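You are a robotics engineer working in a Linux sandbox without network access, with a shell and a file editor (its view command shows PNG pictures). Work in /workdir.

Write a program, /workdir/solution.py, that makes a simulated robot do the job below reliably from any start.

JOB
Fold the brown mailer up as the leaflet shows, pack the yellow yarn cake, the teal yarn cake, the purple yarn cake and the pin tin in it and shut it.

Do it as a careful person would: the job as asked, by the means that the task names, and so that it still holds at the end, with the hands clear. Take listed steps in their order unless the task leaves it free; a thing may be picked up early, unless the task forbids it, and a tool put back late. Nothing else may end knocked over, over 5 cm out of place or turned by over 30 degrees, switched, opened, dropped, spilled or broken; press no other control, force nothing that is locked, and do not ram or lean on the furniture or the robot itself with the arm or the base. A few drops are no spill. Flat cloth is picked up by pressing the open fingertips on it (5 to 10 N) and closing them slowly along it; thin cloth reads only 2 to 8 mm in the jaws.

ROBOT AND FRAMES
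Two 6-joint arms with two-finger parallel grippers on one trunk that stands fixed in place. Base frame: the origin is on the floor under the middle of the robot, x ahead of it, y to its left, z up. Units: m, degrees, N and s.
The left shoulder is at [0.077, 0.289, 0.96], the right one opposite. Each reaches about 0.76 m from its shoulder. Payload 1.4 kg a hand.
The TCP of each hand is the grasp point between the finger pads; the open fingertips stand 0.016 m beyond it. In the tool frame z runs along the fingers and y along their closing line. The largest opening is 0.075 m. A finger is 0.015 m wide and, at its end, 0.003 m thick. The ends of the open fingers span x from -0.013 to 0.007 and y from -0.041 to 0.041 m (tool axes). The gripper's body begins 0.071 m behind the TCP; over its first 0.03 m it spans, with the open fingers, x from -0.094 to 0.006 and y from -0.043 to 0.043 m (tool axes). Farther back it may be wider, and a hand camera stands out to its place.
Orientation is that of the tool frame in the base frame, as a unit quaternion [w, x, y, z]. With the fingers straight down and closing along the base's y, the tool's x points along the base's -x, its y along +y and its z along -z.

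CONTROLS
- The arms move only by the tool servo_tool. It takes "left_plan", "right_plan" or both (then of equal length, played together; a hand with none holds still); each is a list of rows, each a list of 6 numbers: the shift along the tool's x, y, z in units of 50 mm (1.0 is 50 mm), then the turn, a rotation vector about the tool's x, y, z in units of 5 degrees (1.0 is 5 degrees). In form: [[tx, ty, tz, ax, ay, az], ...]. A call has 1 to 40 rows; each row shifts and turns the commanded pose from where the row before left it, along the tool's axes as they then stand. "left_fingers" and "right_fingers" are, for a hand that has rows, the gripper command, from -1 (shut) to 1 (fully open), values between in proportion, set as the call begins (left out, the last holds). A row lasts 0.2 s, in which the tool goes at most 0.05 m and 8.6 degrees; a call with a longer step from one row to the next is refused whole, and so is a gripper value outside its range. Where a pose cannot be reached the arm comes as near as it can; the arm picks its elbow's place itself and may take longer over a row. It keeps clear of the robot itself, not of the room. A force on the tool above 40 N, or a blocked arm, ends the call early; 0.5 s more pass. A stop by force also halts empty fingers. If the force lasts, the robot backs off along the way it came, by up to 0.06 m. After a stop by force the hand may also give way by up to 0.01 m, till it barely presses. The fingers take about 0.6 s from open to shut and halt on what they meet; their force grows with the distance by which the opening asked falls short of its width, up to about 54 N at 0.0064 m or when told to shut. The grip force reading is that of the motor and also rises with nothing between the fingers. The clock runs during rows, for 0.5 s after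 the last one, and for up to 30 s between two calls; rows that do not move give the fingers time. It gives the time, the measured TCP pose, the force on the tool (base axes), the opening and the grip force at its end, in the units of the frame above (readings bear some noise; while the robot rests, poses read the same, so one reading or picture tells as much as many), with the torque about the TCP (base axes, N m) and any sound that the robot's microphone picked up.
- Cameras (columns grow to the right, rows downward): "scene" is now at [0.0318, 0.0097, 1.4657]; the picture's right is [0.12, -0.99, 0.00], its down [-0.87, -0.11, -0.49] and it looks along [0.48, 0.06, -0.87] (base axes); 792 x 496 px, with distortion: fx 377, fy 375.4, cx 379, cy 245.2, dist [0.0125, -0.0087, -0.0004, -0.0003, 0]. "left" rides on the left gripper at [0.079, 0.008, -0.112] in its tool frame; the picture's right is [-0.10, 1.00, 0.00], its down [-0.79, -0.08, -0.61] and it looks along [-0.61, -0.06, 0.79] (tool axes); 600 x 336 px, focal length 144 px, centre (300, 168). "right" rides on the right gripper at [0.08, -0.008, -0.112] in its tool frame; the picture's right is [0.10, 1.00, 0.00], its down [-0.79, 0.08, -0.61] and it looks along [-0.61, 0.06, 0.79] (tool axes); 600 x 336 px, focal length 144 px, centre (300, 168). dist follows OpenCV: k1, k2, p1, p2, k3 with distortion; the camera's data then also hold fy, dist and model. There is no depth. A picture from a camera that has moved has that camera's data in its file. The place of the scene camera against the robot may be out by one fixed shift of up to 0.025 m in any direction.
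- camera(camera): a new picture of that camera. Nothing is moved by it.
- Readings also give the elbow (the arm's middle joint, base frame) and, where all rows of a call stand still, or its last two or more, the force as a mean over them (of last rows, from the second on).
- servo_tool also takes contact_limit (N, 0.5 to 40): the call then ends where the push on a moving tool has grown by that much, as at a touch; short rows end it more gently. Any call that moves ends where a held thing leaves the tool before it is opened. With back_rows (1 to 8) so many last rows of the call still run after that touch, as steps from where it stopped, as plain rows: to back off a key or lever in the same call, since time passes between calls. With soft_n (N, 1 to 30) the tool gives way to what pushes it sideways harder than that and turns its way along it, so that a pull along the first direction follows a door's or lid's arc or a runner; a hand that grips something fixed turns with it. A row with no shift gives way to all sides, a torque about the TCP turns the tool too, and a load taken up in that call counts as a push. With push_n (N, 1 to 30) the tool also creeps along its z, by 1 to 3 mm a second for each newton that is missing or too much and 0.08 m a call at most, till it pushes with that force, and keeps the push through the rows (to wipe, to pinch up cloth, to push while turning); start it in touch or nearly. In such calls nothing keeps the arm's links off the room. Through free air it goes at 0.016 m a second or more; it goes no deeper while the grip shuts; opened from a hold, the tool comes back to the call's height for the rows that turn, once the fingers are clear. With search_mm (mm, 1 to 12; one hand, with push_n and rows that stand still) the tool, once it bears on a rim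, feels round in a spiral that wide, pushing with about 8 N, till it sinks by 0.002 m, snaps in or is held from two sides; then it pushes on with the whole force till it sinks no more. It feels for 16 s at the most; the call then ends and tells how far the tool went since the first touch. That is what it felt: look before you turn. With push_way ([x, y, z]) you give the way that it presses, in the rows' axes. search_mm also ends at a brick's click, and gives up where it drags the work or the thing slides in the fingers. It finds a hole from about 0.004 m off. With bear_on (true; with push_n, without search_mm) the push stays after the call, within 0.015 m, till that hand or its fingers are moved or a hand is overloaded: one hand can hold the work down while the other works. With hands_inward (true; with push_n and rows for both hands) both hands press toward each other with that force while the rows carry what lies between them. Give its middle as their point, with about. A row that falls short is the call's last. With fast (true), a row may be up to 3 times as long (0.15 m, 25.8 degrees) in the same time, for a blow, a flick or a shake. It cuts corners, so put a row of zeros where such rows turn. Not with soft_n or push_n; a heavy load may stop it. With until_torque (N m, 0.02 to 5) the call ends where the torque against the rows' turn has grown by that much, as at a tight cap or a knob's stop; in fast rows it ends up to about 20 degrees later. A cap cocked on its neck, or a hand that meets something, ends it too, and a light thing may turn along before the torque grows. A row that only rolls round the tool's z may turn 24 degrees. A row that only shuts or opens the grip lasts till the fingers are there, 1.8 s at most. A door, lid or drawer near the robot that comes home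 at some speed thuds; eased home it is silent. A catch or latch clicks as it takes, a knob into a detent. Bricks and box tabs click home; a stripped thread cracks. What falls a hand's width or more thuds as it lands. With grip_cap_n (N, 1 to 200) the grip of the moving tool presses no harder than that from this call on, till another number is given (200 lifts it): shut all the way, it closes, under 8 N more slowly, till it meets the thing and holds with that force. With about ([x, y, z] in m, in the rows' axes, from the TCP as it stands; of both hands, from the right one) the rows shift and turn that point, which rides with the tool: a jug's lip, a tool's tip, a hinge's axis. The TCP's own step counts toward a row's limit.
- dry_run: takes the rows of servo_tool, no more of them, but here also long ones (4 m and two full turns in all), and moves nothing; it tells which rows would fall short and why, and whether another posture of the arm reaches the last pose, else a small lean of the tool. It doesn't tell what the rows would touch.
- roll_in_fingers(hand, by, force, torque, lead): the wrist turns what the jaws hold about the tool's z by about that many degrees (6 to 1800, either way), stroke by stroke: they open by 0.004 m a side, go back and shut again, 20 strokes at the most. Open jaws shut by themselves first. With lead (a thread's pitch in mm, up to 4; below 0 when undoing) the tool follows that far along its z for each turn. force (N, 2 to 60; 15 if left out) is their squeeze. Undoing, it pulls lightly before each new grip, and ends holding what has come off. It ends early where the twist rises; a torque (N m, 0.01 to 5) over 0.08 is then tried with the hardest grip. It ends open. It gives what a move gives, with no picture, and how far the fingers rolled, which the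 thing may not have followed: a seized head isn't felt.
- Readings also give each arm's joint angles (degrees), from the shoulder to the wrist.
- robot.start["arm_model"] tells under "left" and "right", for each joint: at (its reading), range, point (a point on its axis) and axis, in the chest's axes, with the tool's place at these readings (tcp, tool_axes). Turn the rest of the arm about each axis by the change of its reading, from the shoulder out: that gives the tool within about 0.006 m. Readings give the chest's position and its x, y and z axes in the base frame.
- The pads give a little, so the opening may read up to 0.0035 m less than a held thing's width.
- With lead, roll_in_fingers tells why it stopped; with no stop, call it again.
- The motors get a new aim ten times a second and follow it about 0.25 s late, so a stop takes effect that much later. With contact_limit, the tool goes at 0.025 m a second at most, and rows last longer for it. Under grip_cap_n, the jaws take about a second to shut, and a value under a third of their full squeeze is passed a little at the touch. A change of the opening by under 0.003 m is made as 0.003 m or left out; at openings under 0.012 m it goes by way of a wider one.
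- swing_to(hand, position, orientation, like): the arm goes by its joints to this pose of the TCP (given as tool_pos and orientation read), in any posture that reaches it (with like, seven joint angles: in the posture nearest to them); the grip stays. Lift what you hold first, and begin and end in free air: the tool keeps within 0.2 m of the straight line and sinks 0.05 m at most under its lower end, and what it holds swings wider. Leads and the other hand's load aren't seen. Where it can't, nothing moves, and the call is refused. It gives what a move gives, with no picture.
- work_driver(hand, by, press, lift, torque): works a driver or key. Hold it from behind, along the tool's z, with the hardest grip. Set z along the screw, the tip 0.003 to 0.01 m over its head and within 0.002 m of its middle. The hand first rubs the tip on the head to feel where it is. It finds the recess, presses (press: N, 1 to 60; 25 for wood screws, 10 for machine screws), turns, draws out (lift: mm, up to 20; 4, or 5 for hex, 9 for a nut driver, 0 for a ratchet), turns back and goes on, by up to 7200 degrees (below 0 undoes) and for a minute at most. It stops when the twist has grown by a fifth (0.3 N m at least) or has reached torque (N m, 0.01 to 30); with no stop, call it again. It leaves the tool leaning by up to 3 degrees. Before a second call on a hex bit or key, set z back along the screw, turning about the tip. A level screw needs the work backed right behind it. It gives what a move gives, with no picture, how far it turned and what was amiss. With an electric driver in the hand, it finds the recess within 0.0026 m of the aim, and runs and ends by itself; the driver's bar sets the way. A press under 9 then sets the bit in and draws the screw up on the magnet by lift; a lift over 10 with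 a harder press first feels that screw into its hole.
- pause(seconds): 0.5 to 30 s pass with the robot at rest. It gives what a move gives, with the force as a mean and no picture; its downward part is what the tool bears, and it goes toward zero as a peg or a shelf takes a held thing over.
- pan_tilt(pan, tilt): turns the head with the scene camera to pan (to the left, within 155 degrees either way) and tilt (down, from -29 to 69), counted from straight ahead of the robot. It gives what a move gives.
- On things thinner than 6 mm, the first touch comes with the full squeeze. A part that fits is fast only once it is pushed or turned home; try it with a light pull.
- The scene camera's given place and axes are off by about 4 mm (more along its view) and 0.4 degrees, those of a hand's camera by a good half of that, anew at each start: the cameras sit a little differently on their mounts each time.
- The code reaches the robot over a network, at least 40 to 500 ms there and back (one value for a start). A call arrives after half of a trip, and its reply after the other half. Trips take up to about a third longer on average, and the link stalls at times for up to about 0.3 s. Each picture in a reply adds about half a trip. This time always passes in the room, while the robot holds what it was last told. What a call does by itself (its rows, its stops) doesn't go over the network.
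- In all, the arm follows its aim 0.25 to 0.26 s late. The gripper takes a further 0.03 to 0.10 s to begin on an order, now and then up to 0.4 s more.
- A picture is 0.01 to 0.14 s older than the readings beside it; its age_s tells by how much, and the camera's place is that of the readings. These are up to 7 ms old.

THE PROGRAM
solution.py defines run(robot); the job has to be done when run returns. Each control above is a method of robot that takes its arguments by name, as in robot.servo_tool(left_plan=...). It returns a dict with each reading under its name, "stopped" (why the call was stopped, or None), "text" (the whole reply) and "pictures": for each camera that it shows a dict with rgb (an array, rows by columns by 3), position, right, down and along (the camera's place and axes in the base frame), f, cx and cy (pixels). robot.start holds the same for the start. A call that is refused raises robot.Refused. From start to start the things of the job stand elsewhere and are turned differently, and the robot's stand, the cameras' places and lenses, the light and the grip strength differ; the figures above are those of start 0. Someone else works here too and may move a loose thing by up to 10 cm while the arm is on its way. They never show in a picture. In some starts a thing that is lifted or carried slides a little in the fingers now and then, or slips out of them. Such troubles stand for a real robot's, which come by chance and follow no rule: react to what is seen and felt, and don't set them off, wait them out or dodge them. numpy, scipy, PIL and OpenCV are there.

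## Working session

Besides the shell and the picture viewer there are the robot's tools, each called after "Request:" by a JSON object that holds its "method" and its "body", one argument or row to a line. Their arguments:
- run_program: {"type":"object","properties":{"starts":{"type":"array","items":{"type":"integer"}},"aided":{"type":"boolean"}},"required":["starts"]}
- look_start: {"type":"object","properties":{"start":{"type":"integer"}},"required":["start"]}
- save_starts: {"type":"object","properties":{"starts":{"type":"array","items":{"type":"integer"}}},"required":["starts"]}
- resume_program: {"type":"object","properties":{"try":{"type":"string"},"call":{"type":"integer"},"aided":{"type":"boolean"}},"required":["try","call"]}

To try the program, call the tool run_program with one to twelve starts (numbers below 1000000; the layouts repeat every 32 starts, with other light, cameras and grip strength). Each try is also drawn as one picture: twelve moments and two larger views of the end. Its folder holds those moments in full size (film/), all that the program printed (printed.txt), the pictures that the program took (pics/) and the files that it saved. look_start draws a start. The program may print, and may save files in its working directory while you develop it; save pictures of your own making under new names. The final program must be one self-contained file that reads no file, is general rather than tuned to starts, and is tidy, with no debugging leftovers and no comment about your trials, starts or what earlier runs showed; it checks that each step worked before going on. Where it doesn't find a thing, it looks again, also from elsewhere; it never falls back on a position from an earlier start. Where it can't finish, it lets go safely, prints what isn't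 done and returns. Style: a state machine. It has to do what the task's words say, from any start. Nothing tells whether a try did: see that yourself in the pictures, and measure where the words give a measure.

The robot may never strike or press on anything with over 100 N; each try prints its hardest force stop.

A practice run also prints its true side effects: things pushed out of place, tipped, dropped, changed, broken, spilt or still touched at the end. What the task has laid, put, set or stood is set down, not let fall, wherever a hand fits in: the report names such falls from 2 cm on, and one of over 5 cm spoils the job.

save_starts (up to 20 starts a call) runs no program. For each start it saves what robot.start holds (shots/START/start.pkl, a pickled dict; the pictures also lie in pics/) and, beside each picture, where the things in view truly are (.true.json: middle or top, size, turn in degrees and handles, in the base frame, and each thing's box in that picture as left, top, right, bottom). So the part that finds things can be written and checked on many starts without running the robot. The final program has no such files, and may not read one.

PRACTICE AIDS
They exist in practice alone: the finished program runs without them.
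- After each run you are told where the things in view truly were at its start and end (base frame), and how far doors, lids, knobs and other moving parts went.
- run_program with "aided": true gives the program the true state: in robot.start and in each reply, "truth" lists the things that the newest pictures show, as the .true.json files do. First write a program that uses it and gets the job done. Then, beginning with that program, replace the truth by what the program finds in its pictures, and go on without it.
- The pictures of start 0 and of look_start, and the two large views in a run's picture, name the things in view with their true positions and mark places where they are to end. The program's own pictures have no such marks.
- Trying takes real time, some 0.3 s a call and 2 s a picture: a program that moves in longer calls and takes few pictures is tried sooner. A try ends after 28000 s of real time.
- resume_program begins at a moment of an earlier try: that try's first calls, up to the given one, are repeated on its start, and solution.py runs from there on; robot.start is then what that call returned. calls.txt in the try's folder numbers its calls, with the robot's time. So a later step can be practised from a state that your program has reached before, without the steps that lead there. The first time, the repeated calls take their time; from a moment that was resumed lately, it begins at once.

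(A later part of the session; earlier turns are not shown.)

Request:
{"method": "run_program", "body": {
  "starts": [215,217,222,227,231,212,255,238],
  "aided": true
}}

```text
start 215: the program ran to its end; ended at 1587 s after 741 calls; force stops 0; side effects: none; picture: runs/148_start215/film.png
truly, at the start (base frame, m): brown mailer middle [0.349, -0.102, 0.721], turned -96.0 degrees; yellow yarn cake middle [0.294, -0.39, 0.734], turned -67.0 degrees; brown mailer inside top [0.353, -0.102, 0.723], turned -96.0 degrees; teal yarn cake middle [0.543, -0.334, 0.734], turned 26.0 degrees; purple yarn cake middle [0.408, 0.158, 0.734], turned 121.0 degrees; pin tin middle [0.305, 0.233, 0.73], turned 121.0 degrees; brown mailer left front ear middle [0.282, 0.024, 0.721], turned to -0.0 degrees (shut 90.0, open 0.0); brown mailer left outer wall middle [0.361, 0.022, 0.721], turned to -0.0 degrees (shut 90.0, open 0.0); brown mailer left wall top middle [0.364, 0.052, 0.721], turned to 0.0 degrees (shut 90.0, open 0.0); brown mailer right outer wall middle [0.336, -0.226, 0.721], turned to -0.0 degrees (shut 90.0, open 0.0); brown mailer right wall top middle [0.333, -0.256, 0.721], turned to 0.0 degrees (shut 90.0, open 0.0); brown mailer left inner wall middle [0.367, 0.081, 0.721], turned to 0.0 degrees (shut 90.0, open 0.0); brown mailer right inner wall middle [0.33, -0.285, 0.721], turned to 0.0 degrees (shut 90.0, open 0.0); brown mailer right front ear middle [0.258, -0.212, 0.721], turned to -0.0 degrees (shut 90.0, open 0.0); brown mailer front wall middle [0.269, -0.094, 0.721], turned to 0.0 degrees (shut 90.0, open 0.0); brown mailer right back ear middle [0.415, -0.228, 0.721], turned to 0.0 degrees (shut 90.0, open 0.0)
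truly, at the end (base frame, m): brown mailer middle [0.418, -0.019, 0.721], turned -89.0 degrees; yellow yarn cake middle [0.436, -0.043, 0.737], turned -36.0 degrees; teal yarn cake middle [0.418, -0.082, 0.737], turned 70.0 degrees; pin tin middle [0.42, -0.002, 0.733], turned 94.0 degrees; brown mailer right wall top middle [0.419, -0.114, 0.775], turned to 88.6 degrees (shut 90.0, open 0.0); brown mailer right outer wall middle [0.419, -0.117, 0.748], turned to 89.5 degrees (shut 90.0, open 0.0); brown mailer right inner wall middle [0.419, -0.11, 0.749], turned to 90.6 degrees (shut 90.0, open 0.0); brown mailer right lid wing middle [0.42, -0.106, 0.753], turned to 88.8 degrees (shut 90.0, open 0.0); brown mailer left wall top middle [0.418, 0.077, 0.774], turned to 92.6 degrees (shut 90.0, open 0.0); leaflet middle [0.645, 0.288, 0.853], turned -102.0 degrees; brown mailer left outer wall middle [0.418, 0.08, 0.748], turned to 89.5 degrees (shut 90.0, open 0.0); brown mailer left inner wall middle [0.418, 0.073, 0.748], turned to 86.6 degrees (shut 90.0, open 0.0); brown mailer front wall middle [0.364, -0.019, 0.748], turned to 89.4 degrees (shut 90.0, open 0.0)
truly, parts that move: brown mailer left front ear turns from 90 (shut) to 0 (open) degrees: -0 at the start, -23.9 to 151 on the way, 89.5 at the end; brown mailer left outer wall turns from 90 (shut) to 0 (open) degrees: -0 at the start, -0.1 to 90.5 on the way, 89.5 at the end; brown mailer left wall top turns from 90 (shut) to 0 (open) degrees: 0 at the start, -0.2 to 94.1 on the way, 92.6 at the end; brown mailer right outer wall turns from 90 (shut) to 0 (open) degrees: -0 at the start, -0.1 to 90.5 on the way, 89.5 at the end; brown mailer right wall top turns from 90 (shut) to 0 (open) degrees: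 0 at the start, -0.4 to 98 on the way, 88.6 at the end; brown mailer left inner wall turns from 90 (shut) to 0 (open) degrees: 0 at the start, 0 to 88.5 on the way, 86.6 at the end; brown mailer right inner wall turns from 90 (shut) to 0 (open) degrees: 0 at the start, 0 to 100.2 on the way, 90.6 at the end; brown mailer right front ear turns from 90 (shut) to 0 (open) degrees: -0 at the start, -23.9 to 154.7 on the way, 89.5 at the end
Could not fold the left wing: the left wing stands at 80 degrees only
Could not fold the right wing: the right wing stands at 84 degrees only
The mailer is folded, packed and shut.
END call 741

start 217: the program ran to its end; ended at 1777 s after 876 calls; force stops 0; side effects: none; picture: runs/148_start217/film.png
truly, at the start (base frame, m): brown mailer middle [0.364, -0.082, 0.721], turned 45.0 degrees; yellow yarn cake middle [0.229, -0.279, 0.734], turned 113.0 degrees; brown mailer inside top [0.361, -0.08, 0.723], turned 45.0 degrees; teal yarn cake middle [0.301, -0.307, 0.734], turned 171.0 degrees; purple yarn cake middle [0.38, 0.212, 0.734], turned -26.0 degrees; pin tin middle [0.254, 0.207, 0.73], turned -82.0 degrees; brown mailer right lid wing middle [0.326, 0.106, 0.721], turned to 0.0 degrees (shut 90.0, open 0.0); brown mailer right back ear middle [0.392, 0.057, 0.721], turned to 0.0 degrees (shut 90.0, open 0.0); brown mailer lid middle [0.251, 0.031, 0.721], turned to -0.0 degrees (shut 90.0, open 0.0); brown mailer back wall middle [0.307, -0.025, 0.721], turned to -0.0 degrees (shut 90.0, open 0.0); brown mailer left front ear middle [0.335, -0.222, 0.721], turned to -0.0 degrees (shut 90.0, open 0.0); brown mailer tuck flap middle [0.198, 0.084, 0.721], turned to -0.0 degrees (shut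 90.0, open 0.0); brown mailer left outer wall middle [0.275, -0.17, 0.721], turned to -0.0 degrees (shut 90.0, open 0.0); brown mailer left wall top middle [0.254, -0.192, 0.721], turned to 0.0 degrees (shut 90.0, open 0.0); brown mailer right outer wall middle [0.452, 0.006, 0.721], turned to -0.0 degrees (shut 90.0, open 0.0); brown mailer left inner wall middle [0.233, -0.212, 0.721], turned to 0.0 degrees (shut 90.0, open 0.0)
truly, at the end (base frame, m): brown mailer middle [0.407, -0.018, 0.721], turned -89.0 degrees; teal yarn cake middle [0.404, -0.076, 0.737], turned -159.0 degrees; pin tin middle [0.428, -0.029, 0.733], turned -97.0 degrees; brown mailer right wall top middle [0.408, -0.113, 0.775], turned to 89.5 degrees (shut 90.0, open 0.0); leaflet middle [0.611, 0.397, 0.853], turned -78.0 degrees; brown mailer right outer wall middle [0.408, -0.116, 0.748], turned to 89.5 degrees (shut 90.0, open 0.0); brown mailer right inner wall middle [0.408, -0.109, 0.749], turned to 89.8 degrees (shut 90.0, open 0.0); brown mailer left wall top middle [0.406, 0.078, 0.774], turned to 92.2 degrees (shut 90.0, open 0.0); brown mailer left outer wall middle [0.406, 0.081, 0.748], turned to 89.5 degrees (shut 90.0, open 0.0); brown mailer left inner wall middle [0.406, 0.074, 0.748], turned to 87.0 degrees (shut 90.0, open 0.0); brown mailer left lid wing middle [0.406, 0.07, 0.753], turned to 88.8 degrees (shut 90.0, open 0.0); brown mailer front wall middle [0.353, -0.018, 0.748], turned to 89.4 degrees (shut 90.0, open 0.0)
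truly, parts that move: brown mailer right lid wing turns from 90 (shut) to 0 (open) degrees: 0 at the start, 0 to 162.1 on the way, 88.8 at the end; brown mailer right back ear turns from 90 (shut) to 0 (open) degrees: 0 at the start, -6.4 to 142.9 on the way, 89.5 at the end; brown mailer lid turns from 90 (shut) to 0 (open) degrees: -0 at the start, -31.8 to 91.5 on the way, 91.5 at the end; brown mailer back wall turns from 90 (shut) to 0 (open) degrees: -0 at the start, -0.6 to 137.8 on the way, 91 at the end; brown mailer left front ear turns from 90 (shut) to 0 (open) degrees: -0 at the start, -7.2 to 155.3 on the way, 89.5 at the end; brown mailer tuck flap turns from 90 (shut) to 0 (open) degrees: -0 at the start, -1.7 to 124.4 on the way, 88 at the end; brown mailer left outer wall turns from 90 (shut) to 0 (open) degrees: -0 at the start, -0.1 to 90.5 on the way, 89.5 at the end; brown mailer left wall top turns from 90 (shut) to 0 (open) degrees: 0 at the start, -0.1 to 98.2 on the way, 92.2 at the end
Could not gauge the arms at the work place: the fingers did not get down round the yellow yarn cake
Could not pack the first thing: the purple yarn cake slipped from the fingers
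Could not fold the left wing: the left wing stands at 83 degrees only
Could not fold the right wing: the right wing stands at 28 degrees only
Could not fold the right wing: the right wing stands at 84 degrees only
The mailer is folded, packed and shut.
END call 876

start 222: the program ran to its end; ended at 1628 s after 722 calls; force stops 0; side effects: none; picture: runs/148_start222/film.png
truly, at the start (base frame, m): brown mailer middle [0.464, 0.081, 0.721], turned -155.0 degrees; yellow yarn cake middle [0.362, -0.243, 0.734], turned 76.0 degrees; brown mailer inside top [0.466, 0.078, 0.723], turned -155.0 degrees; teal yarn cake middle [0.362, -0.164, 0.734], turned -148.0 degrees; purple yarn cake middle [0.381, 0.408, 0.734], turned -62.0 degrees; pin tin middle [0.46, 0.396, 0.73], turned 178.0 degrees; brown mailer right inner wall middle [0.296, 0.005, 0.721], turned to 0.0 degrees (shut 90.0, open 0.0); brown mailer right wall top middle [0.323, 0.017, 0.721], turned to 0.0 degrees (shut 90.0, open 0.0); brown mailer right outer wall middle [0.35, 0.029, 0.721], turned to -0.0 degrees (shut 90.0, open 0.0); brown mailer right back ear middle [0.389, -0.04, 0.721], turned to 0.0 degrees (shut 90.0, open 0.0); brown mailer right front ear middle [0.323, 0.104, 0.721], turned to -0.0 degrees (shut 90.0, open 0.0); brown mailer right lid wing middle [0.434, -0.109, 0.721], turned to 0.0 degrees (shut 90.0, open 0.0); brown mailer front wall middle [0.431, 0.154, 0.721], turned to 0.0 degrees (shut 90.0, open 0.0); brown mailer back wall middle [0.498, 0.008, 0.721], turned to -0.0 degrees (shut 90.0, open 0.0); brown mailer lid middle [0.53, -0.064, 0.721], turned to -0.0 degrees (shut 90.0, open 0.0); brown mailer left front ear middle [0.539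, 0.203, 0.721], turned to -0.0 degrees (shut 90.0, open 0.0)
truly, at the end (base frame, m): brown mailer middle [0.419, -0.012, 0.721], turned -88.0 degrees; yellow yarn cake middle [0.416, -0.073, 0.737], turned 34.0 degrees; teal yarn cake middle [0.435, -0.033, 0.737], turned 155.0 degrees; brown mailer right wall top middle [0.422, -0.107, 0.775], turned to 89.1 degrees (shut 90.0, open 0.0); brown mailer right outer wall middle [0.422, -0.11, 0.748], turned to 89.5 degrees (shut 90.0, open 0.0); brown mailer right inner wall middle [0.422, -0.103, 0.749], turned to 90.2 degrees (shut 90.0, open 0.0); brown mailer right lid wing middle [0.422, -0.098, 0.753], turned to 89.9 degrees (shut 90.0, open 0.0); brown mailer left wall top middle [0.416, 0.084, 0.774], turned to 92.4 degrees (shut 90.0, open 0.0); brown mailer left outer wall middle [0.415, 0.087, 0.748], turned to 89.5 degrees (shut 90.0, open 0.0); brown mailer left inner wall middle [0.416, 0.08, 0.748], turned to 86.9 degrees (shut 90.0, open 0.0); brown mailer left lid wing middle [0.416, 0.076, 0.753], turned to 89.1 degrees (shut 90.0, open 0.0); leaflet middle [0.666, 0.464, 0.853], turned -74.0 degrees
truly, parts that move: brown mailer right inner wall turns from 90 (shut) to 0 (open) degrees: 0 at the start, 0 to 99 on the way, 90.2 at the end; brown mailer right wall top turns from 90 (shut) to 0 (open) degrees: 0 at the start, -0.2 to 97.9 on the way, 89.1 at the end; brown mailer right outer wall turns from 90 (shut) to 0 (open) degrees: -0 at the start, -0.1 to 90.9 on the way, 89.5 at the end; brown mailer right back ear turns from 90 (shut) to 0 (open) degrees: 0 at the start, -5.9 to 145.7 on the way, 89.5 at the end; brown mailer right front ear turns from 90 (shut) to 0 (open) degrees: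 -0 at the start, -22.9 to 158.5 on the way, 89.5 at the end; brown mailer right lid wing turns from 90 (shut) to 0 (open) degrees: 0 at the start, 0 to 151.5 on the way, 89.9 at the end; brown mailer front wall turns from 90 (shut) to 0 (open) degrees: 0 at the start, 0 to 144.5 on the way, 89.4 at the end; brown mailer back wall turns from 90 (shut) to 0 (open) degrees: -0 at the start, -0.6 to 137.5 on the way, 91 at the end
Could not fold the left wing: the left wing stands at 86 degrees only
The mailer is folded, packed and shut.
END call 722

start 227: the program ran to its end; ended at 1633 s after 813 calls; force stops 0; side effects: none; picture: runs/148_start227/film.png
truly, at the start (base frame, m): brown mailer middle [0.32, 0.105, 0.721], turned -86.0 degrees; yellow yarn cake middle [0.391, -0.165, 0.734], turned -128.0 degrees; brown mailer inside top [0.324, 0.105, 0.723], turned -86.0 degrees; teal yarn cake middle [0.517, -0.174, 0.734], turned 168.0 degrees; purple yarn cake middle [0.461, 0.314, 0.734], turned 107.0 degrees; pin tin middle [0.359, 0.484, 0.73], turned -151.0 degrees; brown mailer right front ear middle [0.248, -0.018, 0.721], turned to -0.0 degrees (shut 90.0, open 0.0); brown mailer right outer wall middle [0.328, -0.02, 0.721], turned to -0.0 degrees (shut 90.0, open 0.0); brown mailer right wall top middle [0.33, -0.05, 0.721], turned to 0.0 degrees (shut 90.0, open 0.0); brown mailer right inner wall middle [0.332, -0.079, 0.721], turned to 0.0 degrees (shut 90.0, open 0.0); brown mailer left outer wall middle [0.312, 0.23, 0.721], turned to -0.0 degrees (shut 90.0, open 0.0); brown mailer left wall top middle [0.31, 0.259, 0.721], turned to 0.0 degrees (shut 90.0, open 0.0); brown mailer left back ear middle [0.391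, 0.228, 0.721], turned to 0.0 degrees (shut 90.0, open 0.0); brown mailer left inner wall middle [0.308, 0.289, 0.721], turned to 0.0 degrees (shut 90.0, open 0.0); brown mailer front wall middle [0.24, 0.1, 0.721], turned to -0.0 degrees (shut 90.0, open 0.0); brown mailer left front ear middle [0.233, 0.218, 0.721], turned to -0.0 degrees (shut 90.0, open 0.0)
truly, at the end (base frame, m): yellow yarn cake middle [0.396, -0.071, 0.737], turned -79.0 degrees; purple yarn cake middle [0.414, -0.032, 0.737], turned 58.0 degrees; brown mailer right wall top middle [0.402, -0.11, 0.775], turned to 89.3 degrees (shut 90.0, open 0.0); brown mailer right outer wall middle [0.402, -0.113, 0.748], turned to 89.5 degrees (shut 90.0, open 0.0); brown mailer right inner wall middle [0.402, -0.106, 0.749], turned to 89.9 degrees (shut 90.0, open 0.0); brown mailer right lid wing middle [0.402, -0.101, 0.753], turned to 90.7 degrees (shut 90.0, open 0.0); brown mailer left wall top middle [0.394, 0.08, 0.774], turned to 92.4 degrees (shut 90.0, open 0.0); leaflet middle [0.639, 0.453, 0.853], turned -84.0 degrees; brown mailer left outer wall middle [0.394, 0.084, 0.748], turned to 89.5 degrees (shut 90.0, open 0.0); brown mailer left inner wall middle [0.394, 0.077, 0.748], turned to 86.8 degrees (shut 90.0, open 0.0); brown mailer left lid wing middle [0.395, 0.073, 0.753], turned to 88.8 degrees (shut 90.0, open 0.0)
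truly, parts that move: brown mailer right front ear turns from 90 (shut) to 0 (open) degrees: -0 at the start, -14.3 to 154.5 on the way, 89.5 at the end; brown mailer right outer wall turns from 90 (shut) to 0 (open) degrees: -0 at the start, -0 to 90.7 on the way, 89.5 at the end; brown mailer right wall top turns from 90 (shut) to 0 (open) degrees: 0 at the start, -0.4 to 97.6 on the way, 89.3 at the end; brown mailer right inner wall turns from 90 (shut) to 0 (open) degrees: 0 at the start, 0 to 98.3 on the way, 89.9 at the end; brown mailer left outer wall turns from 90 (shut) to 0 (open) degrees: -0 at the start, -0.1 to 90.5 on the way, 89.5 at the end; brown mailer left wall top turns from 90 (shut) to 0 (open) degrees: 0 at the start, -0.2 to 98.3 on the way, 92.4 at the end; brown mailer left back ear turns from 90 (shut) to 0 (open) degrees: 0 at the start, -1 to 143.9 on the way, 89.5 at the end; brown mailer left inner wall turns from 90 (shut) to 0 (open) degrees: 0 at the start, 0 to 97.3 on the way, 86.8 at the end
Could not fold the right wing: the right wing stands at 22 degrees only
Could not fold the right wing: the right wing stands at 22 degrees only
Could not fold the right wing: the right wing stands at 19 degrees only
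The mailer is folded, packed and shut.
END call 813

start 231: the program ran to its end; ended at 1616 s after 772 calls; force stops 1, the hardest at 40 N; side effects: none; picture: runs/148_start231/film.png
truly, at the start (base frame, m): brown mailer middle [0.476, -0.074, 0.721], turned -90.0 degrees; yellow yarn cake middle [0.349, -0.329, 0.734], turned -144.0 degrees; brown mailer inside top [0.48, -0.074, 0.723], turned -90.0 degrees; teal yarn cake middle [0.609, -0.269, 0.734], turned 103.0 degrees; purple yarn cake middle [0.399, 0.268, 0.734], turned -127.0 degrees; pin tin middle [0.329, 0.351, 0.73], turned 127.0 degrees; brown mailer right front ear middle [0.397, -0.193, 0.721], turned to -0.0 degrees (shut 90.0, open 0.0); brown mailer front wall middle [0.396, -0.074, 0.721], turned to 0.0 degrees (shut 90.0, open 0.0); brown mailer right outer wall middle [0.476, -0.199, 0.721], turned to -0.0 degrees (shut 90.0, open 0.0); brown mailer right wall top middle [0.476, -0.229, 0.721], turned to 0.0 degrees (shut 90.0, open 0.0); brown mailer right inner wall middle [0.476, -0.258, 0.721], turned to 0.0 degrees (shut 90.0, open 0.0); brown mailer left front ear middle [0.397, 0.044, 0.721], turned to -0.0 degrees (shut 90.0, open 0.0); brown mailer right back ear middle [0.555, -0.193, 0.721], turned to 0.0 degrees (shut 90.0, open 0.0); brown mailer left inner wall middle [0.476, 0.11, 0.721], turned to 0.0 degrees (shut 90.0, open 0.0); brown mailer left wall top middle [0.476, 0.081, 0.721], turned to 0.0 degrees (shut 90.0, open 0.0); brown mailer left outer wall middle [0.476, 0.051, 0.721], turned to -0.0 degrees (shut 90.0, open 0.0)
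truly, at the end (base frame, m): brown mailer middle [0.405, -0.018, 0.721], turned -89.0 degrees; yellow yarn cake middle [0.429, -0.039, 0.737], turned 174.0 degrees; teal yarn cake middle [0.407, -0.077, 0.737], turned 149.0 degrees; purple yarn cake middle [0.405, 0.001, 0.737], turned -170.0 degrees; brown mailer right wall top middle [0.407, -0.113, 0.775], turned to 89.2 degrees (shut 90.0, open 0.0); brown mailer right front ear middle [0.376, -0.114, 0.747], turned to 89.5 degrees (shut 90.0, open 0.0); brown mailer right outer wall middle [0.407, -0.116, 0.748], turned to 89.5 degrees (shut 90.0, open 0.0); brown mailer right inner wall middle [0.407, -0.109, 0.749], turned to 90.1 degrees (shut 90.0, open 0.0); brown mailer right lid wing middle [0.407, -0.105, 0.753], turned to 88.8 degrees (shut 90.0, open 0.0); brown mailer left wall top middle [0.403, 0.077, 0.774], turned to 92.2 degrees (shut 90.0, open 0.0); brown mailer right back ear middle [0.437, -0.112, 0.746], turned to 89.5 degrees (shut 90.0, open 0.0); brown mailer left outer wall middle [0.403, 0.081, 0.748], turned to 89.5 degrees (shut 90.0, open 0.0); brown mailer left inner wall middle [0.403, 0.073, 0.748], turned to 87.0 degrees (shut 90.0, open 0.0); brown mailer left lid wing middle [0.404, 0.069, 0.753], turned to 88.8 degrees (shut 90.0, open 0.0)
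truly, parts that move: brown mailer right front ear turns from 90 (shut) to 0 (open) degrees: -0 at the start, -17.8 to 160 on the way, 89.5 at the end; brown mailer front wall turns from 90 (shut) to 0 (open) degrees: 0 at the start, 0 to 142.6 on the way, 89.4 at the end; brown mailer right outer wall turns from 90 (shut) to 0 (open) degrees: -0 at the start, -0.5 to 91.2 on the way, 89.5 at the end; brown mailer right wall top turns from 90 (shut) to 0 (open) degrees: 0 at the start, -0.2 to 98.1 on the way, 89.2 at the end; brown mailer right inner wall turns from 90 (shut) to 0 (open) degrees: 0 at the start, 0 to 98.8 on the way, 90.1 at the end; brown mailer left front ear turns from 90 (shut) to 0 (open) degrees: -0 at the start, -17.8 to 159.3 on the way, 89.5 at the end; brown mailer right back ear turns from 90 (shut) to 0 (open) degrees: 0 at the start, -6.2 to 144.1 on the way, 89.5 at the end; brown mailer left inner wall turns from 90 (shut) to 0 (open) degrees: 0 at the start, 0 to 95.4 on the way, 87 at the end
Could not roll the left wall over: stopped in row 2 (left hand): the force on the tool passed its limit at 40 N (the readings are from after the stop); the commanded pose is now the measured one
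Could not fold the left wing: the left wing stands at 84 degrees only
The mailer is folded, packed and shut.
END call 772

start 212: the program ran to its end; ended at 1762 s after 767 calls; force stops 0; side effects: none; picture: runs/148_start212/film.png
truly, at the start (base frame, m): brown mailer middle [0.325, 0.073, 0.721], turned -91.0 degrees; yellow yarn cake middle [0.495, -0.13, 0.734], turned 22.0 degrees; brown mailer inside top [0.329, 0.073, 0.723], turned -91.0 degrees; teal yarn cake middle [0.397, -0.205, 0.734], turned 109.0 degrees; purple yarn cake middle [0.315, 0.454, 0.734], turned 167.0 degrees; pin tin middle [0.234, 0.271, 0.73], turned -61.0 degrees; brown mailer right front ear middle [0.243, -0.044, 0.721], turned to -0.0 degrees (shut 90.0, open 0.0); brown mailer right outer wall middle [0.322, -0.052, 0.721], turned to -0.0 degrees (shut 90.0, open 0.0); brown mailer right wall top middle [0.321, -0.082, 0.721], turned to 0.0 degrees (shut 90.0, open 0.0); brown mailer right inner wall middle [0.32, -0.112, 0.721], turned to 0.0 degrees (shut 90.0, open 0.0); brown mailer front wall middle [0.245, 0.075, 0.721], turned to 0.0 degrees (shut 90.0, open 0.0); brown mailer left inner wall middle [0.329, 0.257, 0.721], turned to 0.0 degrees (shut 90.0, open 0.0); brown mailer right back ear middle [0.401, -0.048, 0.721], turned to 0.0 degrees (shut 90.0, open 0.0); brown mailer left wall top middle [0.329, 0.227, 0.721], turned to 0.0 degrees (shut 90.0, open 0.0); brown mailer left outer wall middle [0.328, 0.198, 0.721], turned to -0.0 degrees (shut 90.0, open 0.0); brown mailer left front ear middle [0.249, 0.193, 0.721], turned to -0.0 degrees (shut 90.0, open 0.0)
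truly, at the end (base frame, m): teal yarn cake middle [0.423, -0.032, 0.737], turned 154.0 degrees; pin tin middle [0.404, 0.007, 0.733], turned -56.0 degrees; leaflet middle [0.611, 0.394, 0.853], turned -83.0 degrees; brown mailer right wall top middle [0.406, -0.112, 0.775], turned to 89.6 degrees (shut 90.0, open 0.0); brown mailer right outer wall middle [0.406, -0.115, 0.748], turned to 89.5 degrees (shut 90.0, open 0.0); brown mailer right inner wall middle [0.406, -0.108, 0.749], turned to 89.7 degrees (shut 90.0, open 0.0); brown mailer left wall top middle [0.404, 0.079, 0.774], turned to 92.0 degrees (shut 90.0, open 0.0); brown mailer left outer wall middle [0.404, 0.082, 0.748], turned to 89.5 degrees (shut 90.0, open 0.0); brown mailer left inner wall middle [0.404, 0.075, 0.748], turned to 87.2 degrees (shut 90.0, open 0.0); brown mailer left lid wing middle [0.404, 0.071, 0.753], turned to 88.8 degrees (shut 90.0, open 0.0)
truly, parts that move: brown mailer right front ear turns from 90 (shut) to 0 (open) degrees: -0 at the start, -8.6 to 156.2 on the way, 89.5 at the end; brown mailer right outer wall turns from 90 (shut) to 0 (open) degrees: -0 at the start, -0.4 to 92.2 on the way, 89.5 at the end; brown mailer right wall top turns from 90 (shut) to 0 (open) degrees: 0 at the start, -0.3 to 94.1 on the way, 89.6 at the end; brown mailer right inner wall turns from 90 (shut) to 0 (open) degrees: 0 at the start, 0 to 98.6 on the way, 89.7 at the end; brown mailer front wall turns from 90 (shut) to 0 (open) degrees: 0 at the start, 0 to 138.8 on the way, 89.4 at the end; brown mailer left inner wall turns from 90 (shut) to 0 (open) degrees: 0 at the start, 0 to 88.6 on the way, 87.2 at the end; brown mailer right back ear turns from 90 (shut) to 0 (open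) degrees: 0 at the start, -5.6 to 146.4 on the way, 89.5 at the end; brown mailer left wall top turns from 90 (shut) to 0 (open) degrees: 0 at the start, -0.2 to 98.4 on the way, 92 at the end
Could not fold the left wing: the left wing stands at 84 degrees only
The mailer is folded, packed and shut.
END call 767

start 255: the program ran to its end; ended at 1442 s after 738 calls; force stops 0; side effects: none; picture: runs/148_start255/film.png
truly, at the start (base frame, m): brown mailer middle [0.481, 0.11, 0.721], turned -127.0 degrees; yellow yarn cake middle [0.507, -0.214, 0.734], turned 107.0 degrees; brown mailer inside top [0.484, 0.108, 0.723], turned -127.0 degrees; teal yarn cake middle [0.425, -0.159, 0.734], turned 116.0 degrees; purple yarn cake middle [0.418, 0.38, 0.734], turned 170.0 degrees; pin tin middle [0.488, 0.392, 0.73], turned -158.0 degrees; brown mailer front wall middle [0.417, 0.159, 0.721], turned to 0.0 degrees (shut 90.0, open 0.0); brown mailer right front ear middle [0.346, 0.063, 0.721], turned to -0.0 degrees (shut 90.0, open 0.0); brown mailer left front ear middle [0.489, 0.252, 0.721], turned to -0.0 degrees (shut 90.0, open 0.0); brown mailer right outer wall middle [0.406, 0.01, 0.721], turned to -0.0 degrees (shut 90.0, open 0.0); brown mailer left outer wall middle [0.556, 0.21, 0.721], turned to -0.0 degrees (shut 90.0, open 0.0); brown mailer right wall top middle [0.388, -0.013, 0.721], turned to 0.0 degrees (shut 90.0, open 0.0); brown mailer left wall top middle [0.574, 0.234, 0.721], turned to 0.0 degrees (shut 90.0, open 0.0); brown mailer right inner wall middle [0.37, -0.037, 0.721], turned to 0.0 degrees (shut 90.0, open 0.0); brown mailer left inner wall middle [0.592, 0.257, 0.721], turned to 0.0 degrees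 (shut 90.0, open 0.0); brown mailer back wall middle [0.545, 0.062, 0.721], turned to -0.0 degrees (shut 90.0, open 0.0)
truly, at the end (base frame, m): teal yarn cake middle [0.409, -0.069, 0.737], turned 24.0 degrees; brown mailer right wall top middle [0.411, -0.106, 0.775], turned to 88.8 degrees (shut 90.0, open 0.0); brown mailer right outer wall middle [0.411, -0.11, 0.748], turned to 89.5 degrees (shut 90.0, open 0.0); brown mailer right inner wall middle [0.411, -0.103, 0.749], turned to 90.4 degrees (shut 90.0, open 0.0); brown mailer left wall top middle [0.417, 0.084, 0.774], turned to 92.1 degrees (shut 90.0, open 0.0); brown mailer left outer wall middle [0.417, 0.087, 0.748], turned to 89.5 degrees (shut 90.0, open 0.0); brown mailer left inner wall middle [0.417, 0.08, 0.748], turned to 87.2 degrees (shut 90.0, open 0.0); brown mailer left lid wing middle [0.418, 0.076, 0.753], turned to 88.8 degrees (shut 90.0, open 0.0)
truly, parts that move: brown mailer front wall turns from 90 (shut) to 0 (open) degrees: 0 at the start, 0 to 139.2 on the way, 89.4 at the end; brown mailer right front ear turns from 90 (shut) to 0 (open) degrees: -0 at the start, -9.3 to 158.5 on the way, 89.5 at the end; brown mailer left front ear turns from 90 (shut) to 0 (open) degrees: -0 at the start, -9.3 to 159.4 on the way, 89.5 at the end; brown mailer right outer wall turns from 90 (shut) to 0 (open) degrees: -0 at the start, -0.2 to 92.1 on the way, 89.5 at the end; brown mailer left outer wall turns from 90 (shut) to 0 (open) degrees: -0 at the start, -0 to 90.5 on the way, 89.5 at the end; brown mailer right wall top turns from 90 (shut) to 0 (open) degrees: 0 at the start, -0.5 to 94 on the way, 88.8 at the end; brown mailer left wall top turns from 90 (shut) to 0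 (open) degrees: 0 at the start, -0.6 to 94.1 on the way, 92.1 at the end; brown mailer right inner wall turns from 90 (shut) to 0 (open) degrees: 0 at the start, 0 to 94.3 on the way, 90.4 at the end
Could not fold the left wing: the left wing stands at 83 degrees only
The mailer is folded, packed and shut.
END call 738

start 238: the program ran to its end; ended at 1475 s after 669 calls; force stops 0; side effects: none; picture: runs/148_start238/film.png
truly, at the start (base frame, m): brown mailer middle [0.375, 0.047, 0.721], turned -106.0 degrees; yellow yarn cake middle [0.24, -0.193, 0.734], turned 156.0 degrees; brown mailer inside top [0.379, 0.046, 0.723], turned -106.0 degrees; teal yarn cake middle [0.423, -0.187, 0.734], turned 3.0 degrees; purple yarn cake middle [0.283, 0.32, 0.734], turned 106.0 degrees; pin tin middle [0.353, 0.299, 0.73], turned 97.0 degrees; brown mailer left front ear middle [0.333, 0.183, 0.721], turned to -0.0 degrees (shut 90.0, open 0.0); brown mailer right front ear middle [0.266, -0.044, 0.721], turned to -0.0 degrees (shut 90.0, open 0.0); brown mailer left wall top middle [0.419, 0.196, 0.721], turned to 0.0 degrees (shut 90.0, open 0.0); brown mailer left inner wall middle [0.428, 0.224, 0.721], turned to 0.0 degrees (shut 90.0, open 0.0); brown mailer right outer wall middle [0.34, -0.073, 0.721], turned to -0.0 degrees (shut 90.0, open 0.0); brown mailer right wall top middle [0.331, -0.101, 0.721], turned to 0.0 degrees (shut 90.0, open 0.0); brown mailer left outer wall middle [0.411, 0.167, 0.721], turned to -0.0 degrees (shut 90.0, open 0.0); brown mailer right inner wall middle [0.323, -0.13, 0.721], turned to 0.0 degrees (shut 90.0, open 0.0); brown mailer front wall middle [0.298, 0.07, 0.721], turned to 0.0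 degrees (shut 90.0, open 0.0); brown mailer right back ear middle [0.418, -0.089, 0.721], turned to 0.0 degrees (shut 90.0, open 0.0)
truly, at the end (base frame, m): yellow yarn cake middle [0.42, -0.035, 0.737], turned 153.0 degrees; teal yarn cake middle [0.4, -0.073, 0.737], turned 58.0 degrees; purple yarn cake middle [0.397, 0.004, 0.737], turned 93.0 degrees; leaflet middle [0.594, 0.38, 0.853], turned -94.0 degrees; brown mailer right wall top middle [0.405, -0.108, 0.775], turned to 90.3 degrees (shut 90.0, open 0.0); brown mailer right outer wall middle [0.405, -0.111, 0.748], turned to 89.5 degrees (shut 90.0, open 0.0); brown mailer right inner wall middle [0.405, -0.104, 0.748], turned to 88.9 degrees (shut 90.0, open 0.0); brown mailer left wall top middle [0.404, 0.082, 0.774], turned to 92.3 degrees (shut 90.0, open 0.0); brown mailer left outer wall middle [0.404, 0.086, 0.748], turned to 89.5 degrees (shut 90.0, open 0.0); brown mailer left inner wall middle [0.404, 0.078, 0.748], turned to 86.9 degrees (shut 90.0, open 0.0); brown mailer front wall middle [0.35, -0.013, 0.748], turned to 89.3 degrees (shut 90.0, open 0.0); brown mailer lid middle [0.405, -0.013, 0.772], turned to 91.4 degrees (shut 90.0, open 0.0)
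truly, parts that move: brown mailer left front ear turns from 90 (shut) to 0 (open) degrees: -0 at the start, -26.7 to 161.1 on the way, 89.5 at the end; brown mailer right front ear turns from 90 (shut) to 0 (open) degrees: -0 at the start, -26.7 to 157 on the way, 89.5 at the end; brown mailer left wall top turns from 90 (shut) to 0 (open) degrees: 0 at the start, -0.3 to 98.4 on the way, 92.3 at the end; brown mailer left inner wall turns from 90 (shut) to 0 (open) degrees: 0 at the start, 0 to 88.7 on the way, 86.9 at the end; brown mailer right outer wall turns from 90 (shut) to 0 (open) degrees: -0 at the start, -0.1 to 90.6 on the way, 89.5 at the end; brown mailer right wall top turns from 90 (shut) to 0 (open) degrees: 0 at the start, -0.3 to 98.1 on the way, 90.3 at the end; brown mailer left outer wall turns from 90 (shut) to 0 (open) degrees: -0 at the start, -0.1 to 90.5 on the way, 89.5 at the end; brown mailer right inner wall turns from 90 (shut) to 0 (open) degrees: 0 at the start, 0 to 99.2 on the way, 88.9 at the end
The mailer is folded, packed and shut.
END call 669
```

```bash
cd /workdir; sed -n '/pack the fourth/,/tuck flap/p' runs/148_start227/log.txt | cut -c1-170; echo; sed -n '/pack the fourth/,/tuck flap/p' runs/148_start217/log.txt | cut -c1-170; echo; grep -n '!\[' runs/148_*/log.txt | grep -v "click\|left the tool" | cut -c1-230
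```

```text
[512] t1041 >> pack the fourth thing
   ![514] None ['every row is in reach']
   ![515] None ['every row is in reach']
  [520] took yellow yarn cake right w41.0 at [ 265.7 -219.1] e [ 3.7 -3.1]
  [529] box[396. -21.  -1.] e[ 3.  -1.6  0.2] Li:87/90 lid:?/-1
   packed yellow yarn cake [ -4.1 -54.1] 0
  [530] box[396. -21.  -1.] e[ 3.  -1.6  0.2]
[530] t1070 >> fold the left wing
  [562] box[399. -20.  -1.] e[ 1.9 -2.  -0.4] Lw:85/86
  [563] box[399. -20.  -1.] e[ 2.  -2.  -0.4]
[563] t1134 >> fold the right wing
  [596] box[412. -27.  -1.] e[ 2.3 -1.7 -0.3] Rw:24/22
Could not fold the right wing: the right wing stands at 22 degrees only
  [597] box[412. -27.  -1.] e[ 2.3 -1.7 -0.4]
  [597] tow [414.3 -28.7  -1.4] [403. -20.   0.]
  [612] box[403. -15.   0.] e[ 1.1 -1.7 -0.1]
[612] t1227 >> fold the right wing
  [649] box[411. -23.   0.] e[ 2.1 -1.1 -0.2]
Could not fold the right wing: the right wing stands at 22 degrees only
  [650] box[411. -23.   0.] e[ 2.1 -1.3 -0.2]
  [650] tow [413.1 -24.3  -0.2] [403. -20.   0.]
  [665] box[400. -16.   0.] e[ 1.9 -1.4  0.1]
[665] t1325 >> fold the right wing
  [699] box[402. -16.   0.] e[ 2.2 -1.9  0.2] tuck:2/0 Rw:20/19
Could not fold the right wing: the right wing stands at 19 degrees only
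  [700] box[402. -16.   0.] e[ 2.2 -2.   0.2]
[700] t1390 >> fold the right wing
  [727] box[413. -21.   0.] e[ 2.1 -2.   0.2] tuck:-0/-2 Rw:91/91
  [728] box[413. -21.   0.] e[ 2.2 -2.1  0.2]
  [728] tow [415.2 -23.1   0.2] [403. -20.   0.]
  [740] box[399. -18.   0.] e[ 1.4 -2.   0.2]
[740] t1474 >> fold the tuck flap

[559] t1143 >> pack the fourth thing
   ![561] None ['every row is in reach']
   ![562] None ['every row is in reach']
  [567] took teal yarn cake right w41.3 at [ 277.4 -308.4] e [-1.6  0.6]
  [577] box[398.  -7.   0.] e[-1.  -0.2 -0.4]
   packed teal yarn cake [ -4. -57.] 0
  [578] box[398.  -7.   0.] e[-1.1 -0.3 -0.4]
[578] t1174 >> fold the left wing
  [606] box[404.  -6.  -1.] e[-0.9 -0.3  0.3] Lw:81/83
Could not fold the left wing: the left wing stands at 83 degrees only
  [607] box[404.  -6.  -1.] e[-1.5 -0.3  0.6]
[607] t1233 >> fold the left wing
  [638] box[413.  -4.   0.] e[-0.6 -0.9 -0.6] Lw:88/89
  [639] box[413.  -4.   0.] e[-0.5 -0.9 -0.6]
  [639] tow [412.5  -4.9  -0.6] [403. -20.   0.]
  [653] box[402. -19.   0.] e[-0.2 -0.2  0.1]
[653] t1324 >> fold the right wing
  [684] box[416. -22.   1.] e[ 0.5 -0.7  0. ] Rw:27/28
Could not fold the right wing: the right wing stands at 28 degrees only
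  [685] box[416. -22.   1.] e[ 0.4 -0.8  0.1]
  [685] tow [416.4 -22.8   1.1] [403. -20.   0.]
  [696] box[401. -19.   0.] e[-0.4 -0.2 -0.7]
[696] t1411 >> fold the right wing
  [726] box[414. -23.   0.] e[ 0.2 -0.3 -0.3] Rw:83/84
Could not fold the right wing: the right wing stands at 84 degrees only
  [727] box[414. -23.   0.] e[ 0.2 -0.4 -0.2]
  [727] tow [414.2 -23.4  -0.2] [403. -20.   0.]
  [739] box[402. -18.   1.] e[-0.4 -0.1 -0.6]
[739] t1498 >> fold the right wing
  [769] box[411. -19.   1.] e[-0.1 -0.7  0.1] Rw:85/86
  [770] box[411. -19.   1.] e[-0.1 -0.8  0.1]
  [770] tow [410.9 -19.8   1.1] [403. -20.   0.]
  [785] box[399. -17.   0.] e[-0.5 -0.8 -0.1]
[785] t1588 >> fold the tuck flap

runs/148_start212/log.txt:6:   ![36] None ['every row is in reach']
runs/148_start212/log.txt:7:   ![37] None ['every row is in reach']
runs/148_start212/log.txt:8:   ![38] None ['every row is in reach']
runs/148_start212/log.txt:9:   ![39] None ['every row is in reach']
runs/148_start212/log.txt:12:   ![52] None ['every row is in reach']
runs/148_start212/log.txt:13:   ![53] None ['every row is in reach']
runs/148_start212/log.txt:14:   ![54] None ['every row is in reach']
runs/148_start212/log.txt:15:   ![55] None ['every row is in reach']
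runs/148_start212/log.txt:91:   ![484] None ['every row is in reach']
runs/148_start212/log.txt:92:   ![485] None ['every row is in reach']
runs/148_start212/log.txt:98:   ![503] None ['every row is in reach']
runs/148_start212/log.txt:99:   ![504] None ['every row is in reach']
runs/148_start212/log.txt:100:   ![507] None ["left hand out of reach, approached as far as the arm can: row 6 (row 6: the arm would meet the robot's body; short by 0.004 m and 0.0 degrees)"]
runs/148_start212/log.txt:106:   ![523] None ['every row is in reach']
runs/148_start212/log.txt:107:   ![524] None ['every row is in reach']
runs/148_start212/log.txt:113:   ![542] None ['every row is in reach']
runs/148_start212/log.txt:114:   ![543] None ['every row is in reach']
runs/148_start215/log.txt:6:   ![36] None ['every row is in reach']
runs/148_start215/log.txt:7:   ![37] None ['every row is in reach']
runs/148_start215/log.txt:8:   ![38] None ['every row is in reach']
runs/148_start215/log.txt:9:   ![39] None ['every row is in reach']
runs/148_start215/log.txt:12:   ![51] None ['every row is in reach']
runs/148_start215/log.txt:13:   ![52] None ['every row is in reach']
runs/148_start215/log.txt:14:   ![53] None ['every row is in reach']
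runs/148_start215/log.txt:15:   ![54] None ['every row is in reach']
runs/148_start215/log.txt:18:   ![67] None ['every row is in reach']
runs/148_start215/log.txt:19:   ![68] None ['every row is in reach']
runs/148_start215/log.txt:20:   ![69] None ['every row is in reach']
runs/148_start215/log.txt:21:   ![70] None ['every row is in reach']
runs/148_start215/log.txt:89:   ![443] None ['every row is in reach']
runs/148_start215/log.txt:90:   ![444] None ['every row is in reach']
runs/148_start215/log.txt:96:   ![461] None ['every row is in reach']
runs/148_start215/log.txt:97:   ![462] None ['every row is in reach']
runs/148_start215/log.txt:103:   ![480] None ['every row is in reach']
runs/148_start215/log.txt:104:   ![481] None ['every row is in reach']
runs/148_start215/log.txt:110:   ![497] None ['every row is in reach']
runs/148_start215/log.txt:111:   ![498] None ['every row is in reach']
runs/148_start217/log.txt:6:   ![36] None ['every row is in reach']
runs/148_start217/log.txt:7:   ![37] None ['every row is in reach']
runs/148_start217/log.txt:8:   ![38] None ['every row is in reach']
runs/148_start217/log.txt:9:   ![39] None ['every row is in reach']
runs/148_start217/log.txt:12:   ![52] None ['every row is in reach']
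runs/148_start217/log.txt:13:   ![53] None ['every row is in reach']
runs/148_start217/log.txt:14:   ![54] None ['every row is in reach']
runs/148_start217/log.txt:15:   ![55] None ['every row is in reach']
runs/148_start217/log.txt:16:   ![56] None ['every row is in reach']
runs/148_start217/log.txt:17:   ![59] None ["right hand out of reach, approached as far as the arm can: row 5 (row 5: the arm would meet the robot's body; short by 0.01 m and 0.0 degrees)"]
runs/148_start217/log.txt:18:   ![60] None ["right hand out of reach, approached as far as the arm can: row 1 (row 1: the arm would meet the robot's body; short by 0.04 m and 2.0 degrees)"]
runs/148_start217/log.txt:19:   ![61] None ["right hand out of reach, approached as far as the arm can: row 1 (row 1: the arm would meet the robot's body; short by 0.04 m and 1.0 degrees)"]
runs/148_start217/log.txt:21:   ![62] None ["right hand out of reach, approached as far as the arm can: row 1 (row 1: the arm would meet the robot's body; short by 0.005 m and 1.0 degrees)"]
runs/148_start217/log.txt:22:   ![63] None ["right hand out of reach, approached as far as the arm can: row 1 (row 1: the arm would meet the robot's body; short by 0.004 m and 1.0 degrees)"]
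runs/148_start217/log.txt:24:   ![69] None ["right hand would fall short: row 6 (row 6: the arm would meet the robot's body; short by 0.03 m and 0.0 degrees; no clear posture reaches the last pose from her"]
runs/148_start217/log.txt:25:   ![70] None ["right hand would fall short: row 5, 6 (row 5: the arm would meet the robot's body; short by 0.013 m and 0.0 degrees; no clear posture reaches the last pose from"]
runs/148_start217/log.txt:26:   ![71] None ["right hand would fall short: row 6 (row 6: the arm would meet the robot's body; short by 0.027 m and 0.0 degrees; no clear posture reaches the last pose from he"]
runs/148_start217/log.txt:27:   ![72] None ["right hand would fall short: row 6 (row 6: the arm would meet the robot's body; short by 0.007 m and 0.0 degrees; no clear posture reaches the last pose from he"]
runs/148_start217/log.txt:28:   ![73] None ["right hand would fall short: row 5, 6 (row 5: the arm would meet the robot's body; short by 0.028 m and 1.0 degrees; no clear posture reaches the last pose from"]
runs/148_start217/log.txt:29:   ![74] None ['every row is in reach']
runs/148_start217/log.txt:30:   ![75] None ['every row is in reach']
runs/148_start217/log.txt:31:   ![76] None ['every row is in reach']
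runs/148_start217/log.txt:32:   ![77] None ['every row is in reach']
runs/148_start217/log.txt:33:   ![78] None ["right hand would fall short: row 6 (row 6: the arm would meet the robot's body; short by 0.007 m and 0.0 degrees; no clear posture reaches the last pose from he"]
runs/148_start217/log.txt:34:   ![79] None ["right hand would fall short: row 5, 6 (row 5: the arm would meet the robot's body; short by 0.028 m and 1.0 degrees; no clear posture reaches the last pose from"]
runs/148_start217/log.txt:35:   ![80] None ['every row is in reach']
runs/148_start217/log.txt:38:   ![91] None ['every row is in reach']
runs/148_start217/log.txt:39:   ![92] None ['every row is in reach']
runs/148_start217/log.txt:40:   ![93] None ['every row is in reach']
runs/148_start217/log.txt:41:   ![94] None ['every row is in reach']
runs/148_start217/log.txt:44:   ![107] None ['every row is in reach']
runs/148_start217/log.txt:45:   ![108] None ['every row is in reach']
runs/148_start217/log.txt:46:   ![109] None ['every row is in reach']
runs/148_start217/log.txt:47:   ![110] None ['every row is in reach']
runs/148_start217/log.txt:121:   ![495] None ['every row is in reach']
runs/148_start217/log.txt:122:   ![496] None ['every row is in reach']
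runs/148_start217/log.txt:127:   ![510] None ['every row is in reach']
runs/148_start217/log.txt:128:   ![511] None ['every row is in reach']
runs/148_start217/log.txt:134:   ![526] None ['every row is in reach']
runs/148_start217/log.txt:135:   ![527] None ['every row is in reach']
runs/148_start217/log.txt:141:   ![543] None ['every row is in reach']
runs/148_start217/log.txt:142:   ![544] None ['every row is in reach']
runs/148_start217/log.txt:148:   ![561] None ['every row is in reach']
runs/148_start217/log.txt:149:   ![562] None ['every row is in reach']
runs/148_start222/log.txt:6:   ![36] None ['every row is in reach']
runs/148_start222/log.txt:7:   ![37] None ['every row is in reach']
runs/148_start222/log.txt:8:   ![38] None ['every row is in reach']
runs/148_start222/log.txt:9:   ![39] None ['every row is in reach']
runs/148_start222/log.txt:10:   ![40] None ['every row is in reach']
runs/148_start222/log.txt:13:   ![52] None ['every row is in reach']
runs/148_start222/log.txt:14:   ![53] None ['every row is in reach']
runs/148_start222/log.txt:15:   ![54] None ['every row is in reach']
runs/148_start222/log.txt:16:   ![55] None ['every row is in reach']
runs/148_start222/log.txt:19:   ![66] None ['every row is in reach']
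runs/148_start222/log.txt:20:   ![67] None ['every row is in reach']
runs/148_start222/log.txt:21:   ![68] None ['every row is in reach']
runs/148_start222/log.txt:22:   ![69] None ['every row is in reach']
runs/148_start222/log.txt:23:   ![70] None ['every row is in reach']
runs/148_start222/log.txt:26:   ![83] None ['every row is in reach']
runs/148_start222/log.txt:27:   ![84] None ['every row is in reach']
runs/148_start222/log.txt:28:   ![85] None ['every row is in reach']
runs/148_start222/log.txt:29:   ![86] None ['every row is in reach']
runs/148_start222/log.txt:99:   ![480] None ['every row is in reach']
runs/148_start222/log.txt:100:   ![481] None ['every row is in reach']
runs/148_start222/log.txt:106:   ![499] None ['every row is in reach']
runs/148_start222/log.txt:107:   ![500] None ['every row is in reach']
runs/148_start222/log.txt:113:   ![519] None ['every row is in reach']
runs/148_start222/log.txt:114:   ![520] None ['every row is in reach']
runs/148_start222/log.txt:120:   ![536] None ['every row is in reach']
runs/148_start222/log.txt:121:   ![537] None ['every row is in reach']
runs/148_start227/log.txt:6:   ![36] None ['every row is in reach']
runs/148_start227/log.txt:7:   ![37] None ['every row is in reach']
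runs/148_start227/log.txt:8:   ![38] None ['every row is in reach']
runs/148_start227/log.txt:9:   ![39] None ['every row is in reach']
runs/148_start227/log.txt:12:   ![52] None ['every row is in reach']
runs/148_start227/log.txt:13:   ![53] None ['every row is in reach']
runs/148_start227/log.txt:14:   ![54] None ['every row is in reach']
runs/148_start227/log.txt:15:   ![55] None ['every row is in reach']
runs/148_start227/log.txt:16:   ![56] None ['every row is in reach']
runs/148_start227/log.txt:19:   ![69] None ['every row is in reach']
runs/148_start227/log.txt:20:   ![70] None ['every row is in reach']
runs/148_start227/log.txt:21:   ![71] None ['every row is in reach']
runs/148_start227/log.txt:22:   ![72] None ['every row is in reach']
runs/148_start227/log.txt:25:   ![84] None ['every row is in reach']
runs/148_start227/log.txt:26:   ![85] None ['every row is in reach']
runs/148_start227/log.txt:27:   ![86] None ['every row is in reach']
runs/148_start227/log.txt:28:   ![87] None ['every row is in reach']
runs/148_start227/log.txt:92:   ![442] None ['every row is in reach']
runs/148_start227/log.txt:93:   ![443] None ['every row is in reach']
runs/148_start227/log.txt:99:   ![462] None ['every row is in reach']
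runs/148_start227/log.txt:100:   ![463] None ['every row is in reach']
runs/148_start227/log.txt:108:   ![496] None ['every row is in reach']
runs/148_start227/log.txt:109:   ![497] None ['every row is in reach']
runs/148_start227/log.txt:115:   ![514] None ['every row is in reach']
runs/148_start227/log.txt:116:   ![515] None ['every row is in reach']
runs/148_start231/log.txt:6:   ![36] None ['every row is in reach']
runs/148_start231/log.txt:7:   ![37] None ['every row is in reach']
runs/148_start231/log.txt:8:   ![38] None ['every row is in reach']
runs/148_start231/log.txt:9:   ![39] None ['every row is in reach']
runs/148_start231/log.txt:12:   ![50] None ['every row is in reach']
runs/148_start231/log.txt:13:   ![51] None ['every row is in reach']
runs/148_start231/log.txt:14:   ![52] None ['every row is in reach']
runs/148_start231/log.txt:15:   ![53] None ['every row is in reach']
runs/148_start231/log.txt:18:   ![66] None ['every row is in reach']
runs/148_start231/log.txt:19:   ![67] None ['every row is in reach']
runs/148_start231/log.txt:20:   ![68] None ['every row is in reach']
runs/148_start231/log.txt:21:   ![69] None ['every row is in reach']
runs/148_start231/log.txt:22:   ![70] None ['every row is in reach']
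runs/148_start231/log.txt:25:   ![82] None ['every row is in reach']
runs/148_start231/log.txt:26:   ![83] None ['every row is in reach']
runs/148_start231/log.txt:27:   ![84] None ['every row is in reach']
runs/148_start231/log.txt:28:   ![85] None ['every row is in reach']
runs/148_start231/log.txt:93:   ![459] stopped in row 2 (left hand): the force on the tool passed its limit at 40 N (the readings are from after the stop); the commanded pose is now the measured one ['stopped in row 2 (left hand):
runs/148_start231/log.txt:101:   ![506] None ['every row is in reach']
runs/148_start231/log.txt:102:   ![507] None ['every row is in reach']
runs/148_start231/log.txt:108:   ![524] None ['every row is in reach']
runs/148_start231/log.txt:109:   ![525] None ['every row is in reach']
runs/148_start231/log.txt:117:   ![553] None ['every row is in reach']
runs/148_start231/log.txt:118:   ![554] None ['every row is in reach']
runs/148_start231/log.txt:124:   ![573] None ['every row is in reach']
runs/148_start231/log.txt:125:   ![574] None ['every row is in reach']
runs/148_start238/log.txt:6:   ![36] None ['every row is in reach']
runs/148_start238/log.txt:7:   ![37] None ['every row is in reach']
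runs/148_start238/log.txt:8:   ![38] None ['every row is in reach']
runs/148_start238/log.txt:9:   ![39] None ['every row is in reach']
runs/148_start238/log.txt:10:   ![42] None ['every row is in reach']
runs/148_start238/log.txt:13:   ![53] None ['every row is in reach']
runs/148_start238/log.txt:14:   ![54] None ['every row is in reach']
runs/148_start238/log.txt:15:   ![55] None ['every row is in reach']
runs/148_start238/log.txt:16:   ![56] None ['every row is in reach']
runs/148_start238/log.txt:80:   ![417] None ['every row is in reach']
runs/148_start238/log.txt:81:   ![418] None ['every row is in reach']
runs/148_start238/log.txt:87:   ![436] None ['every row is in reach']
runs/148_start238/log.txt:88:   ![437] None ['every row is in reach']
runs/148_start238/log.txt:96:   ![467] None ['every row is in reach']
runs/148_start238/log.txt:97:   ![468] None ['every row is in reach']
runs/148_start238/log.txt:103:   ![487] None ['every row is in reach']
runs/148_start238/log.txt:104:   ![488] None ['every row is in reach']
runs/148_start255/log.txt:6:   ![36] None ['every row is in reach']
runs/148_start255/log.txt:7:   ![37] None ['every row is in reach']
runs/148_start255/log.txt:8:   ![38] None ['every row is in reach']
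runs/148_start255/log.txt:9:   ![39] None ['every row is in reach']
runs/148_start255/log.txt:10:   ![40] None ['every row is in reach']
runs/148_start255/log.txt:13:   ![51] None ['every row is in reach']
runs/148_start255/log.txt:14:   ![52] None ['every row is in reach']
runs/148_start255/log.txt:15:   ![53] None ['every row is in reach']
runs/148_start255/log.txt:16:   ![54] None ['every row is in reach']
runs/148_start255/log.txt:19:   ![67] None ['every row is in reach']
runs/148_start255/log.txt:20:   ![68] None ['every row is in reach']
runs/148_start255/log.txt:21:   ![69] None ['every row is in reach']
runs/148_start255/log.txt:22:   ![70] None ['every row is in reach']
runs/148_start255/log.txt:23:   ![71] None ['every row is in reach']
runs/148_start255/log.txt:26:   ![84] None ['every row is in reach']
runs/148_start255/log.txt:27:   ![85] None ['every row is in reach']
runs/148_start255/log.txt:28:   ![86] None ['every row is in reach']
runs/148_start255/log.txt:29:   ![87] None ['every row is in reach']
runs/148_start255/log.txt:99:   ![481] None ['every row is in reach']
runs/148_start255/log.txt:100:   ![482] None ['every row is in reach']
runs/148_start255/log.txt:106:   ![498] None ['every row is in reach']
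runs/148_start255/log.txt:107:   ![499] None ['every row is in reach']
runs/148_start255/log.txt:115:   ![533] None ['every row is in reach']
runs/148_start255/log.txt:116:   ![534] None ['every row is in reach']
runs/148_start255/log.txt:122:   ![553] None ['every row is in reach']
runs/148_start255/log.txt:123:   ![554] None ['every row is in reach']
```

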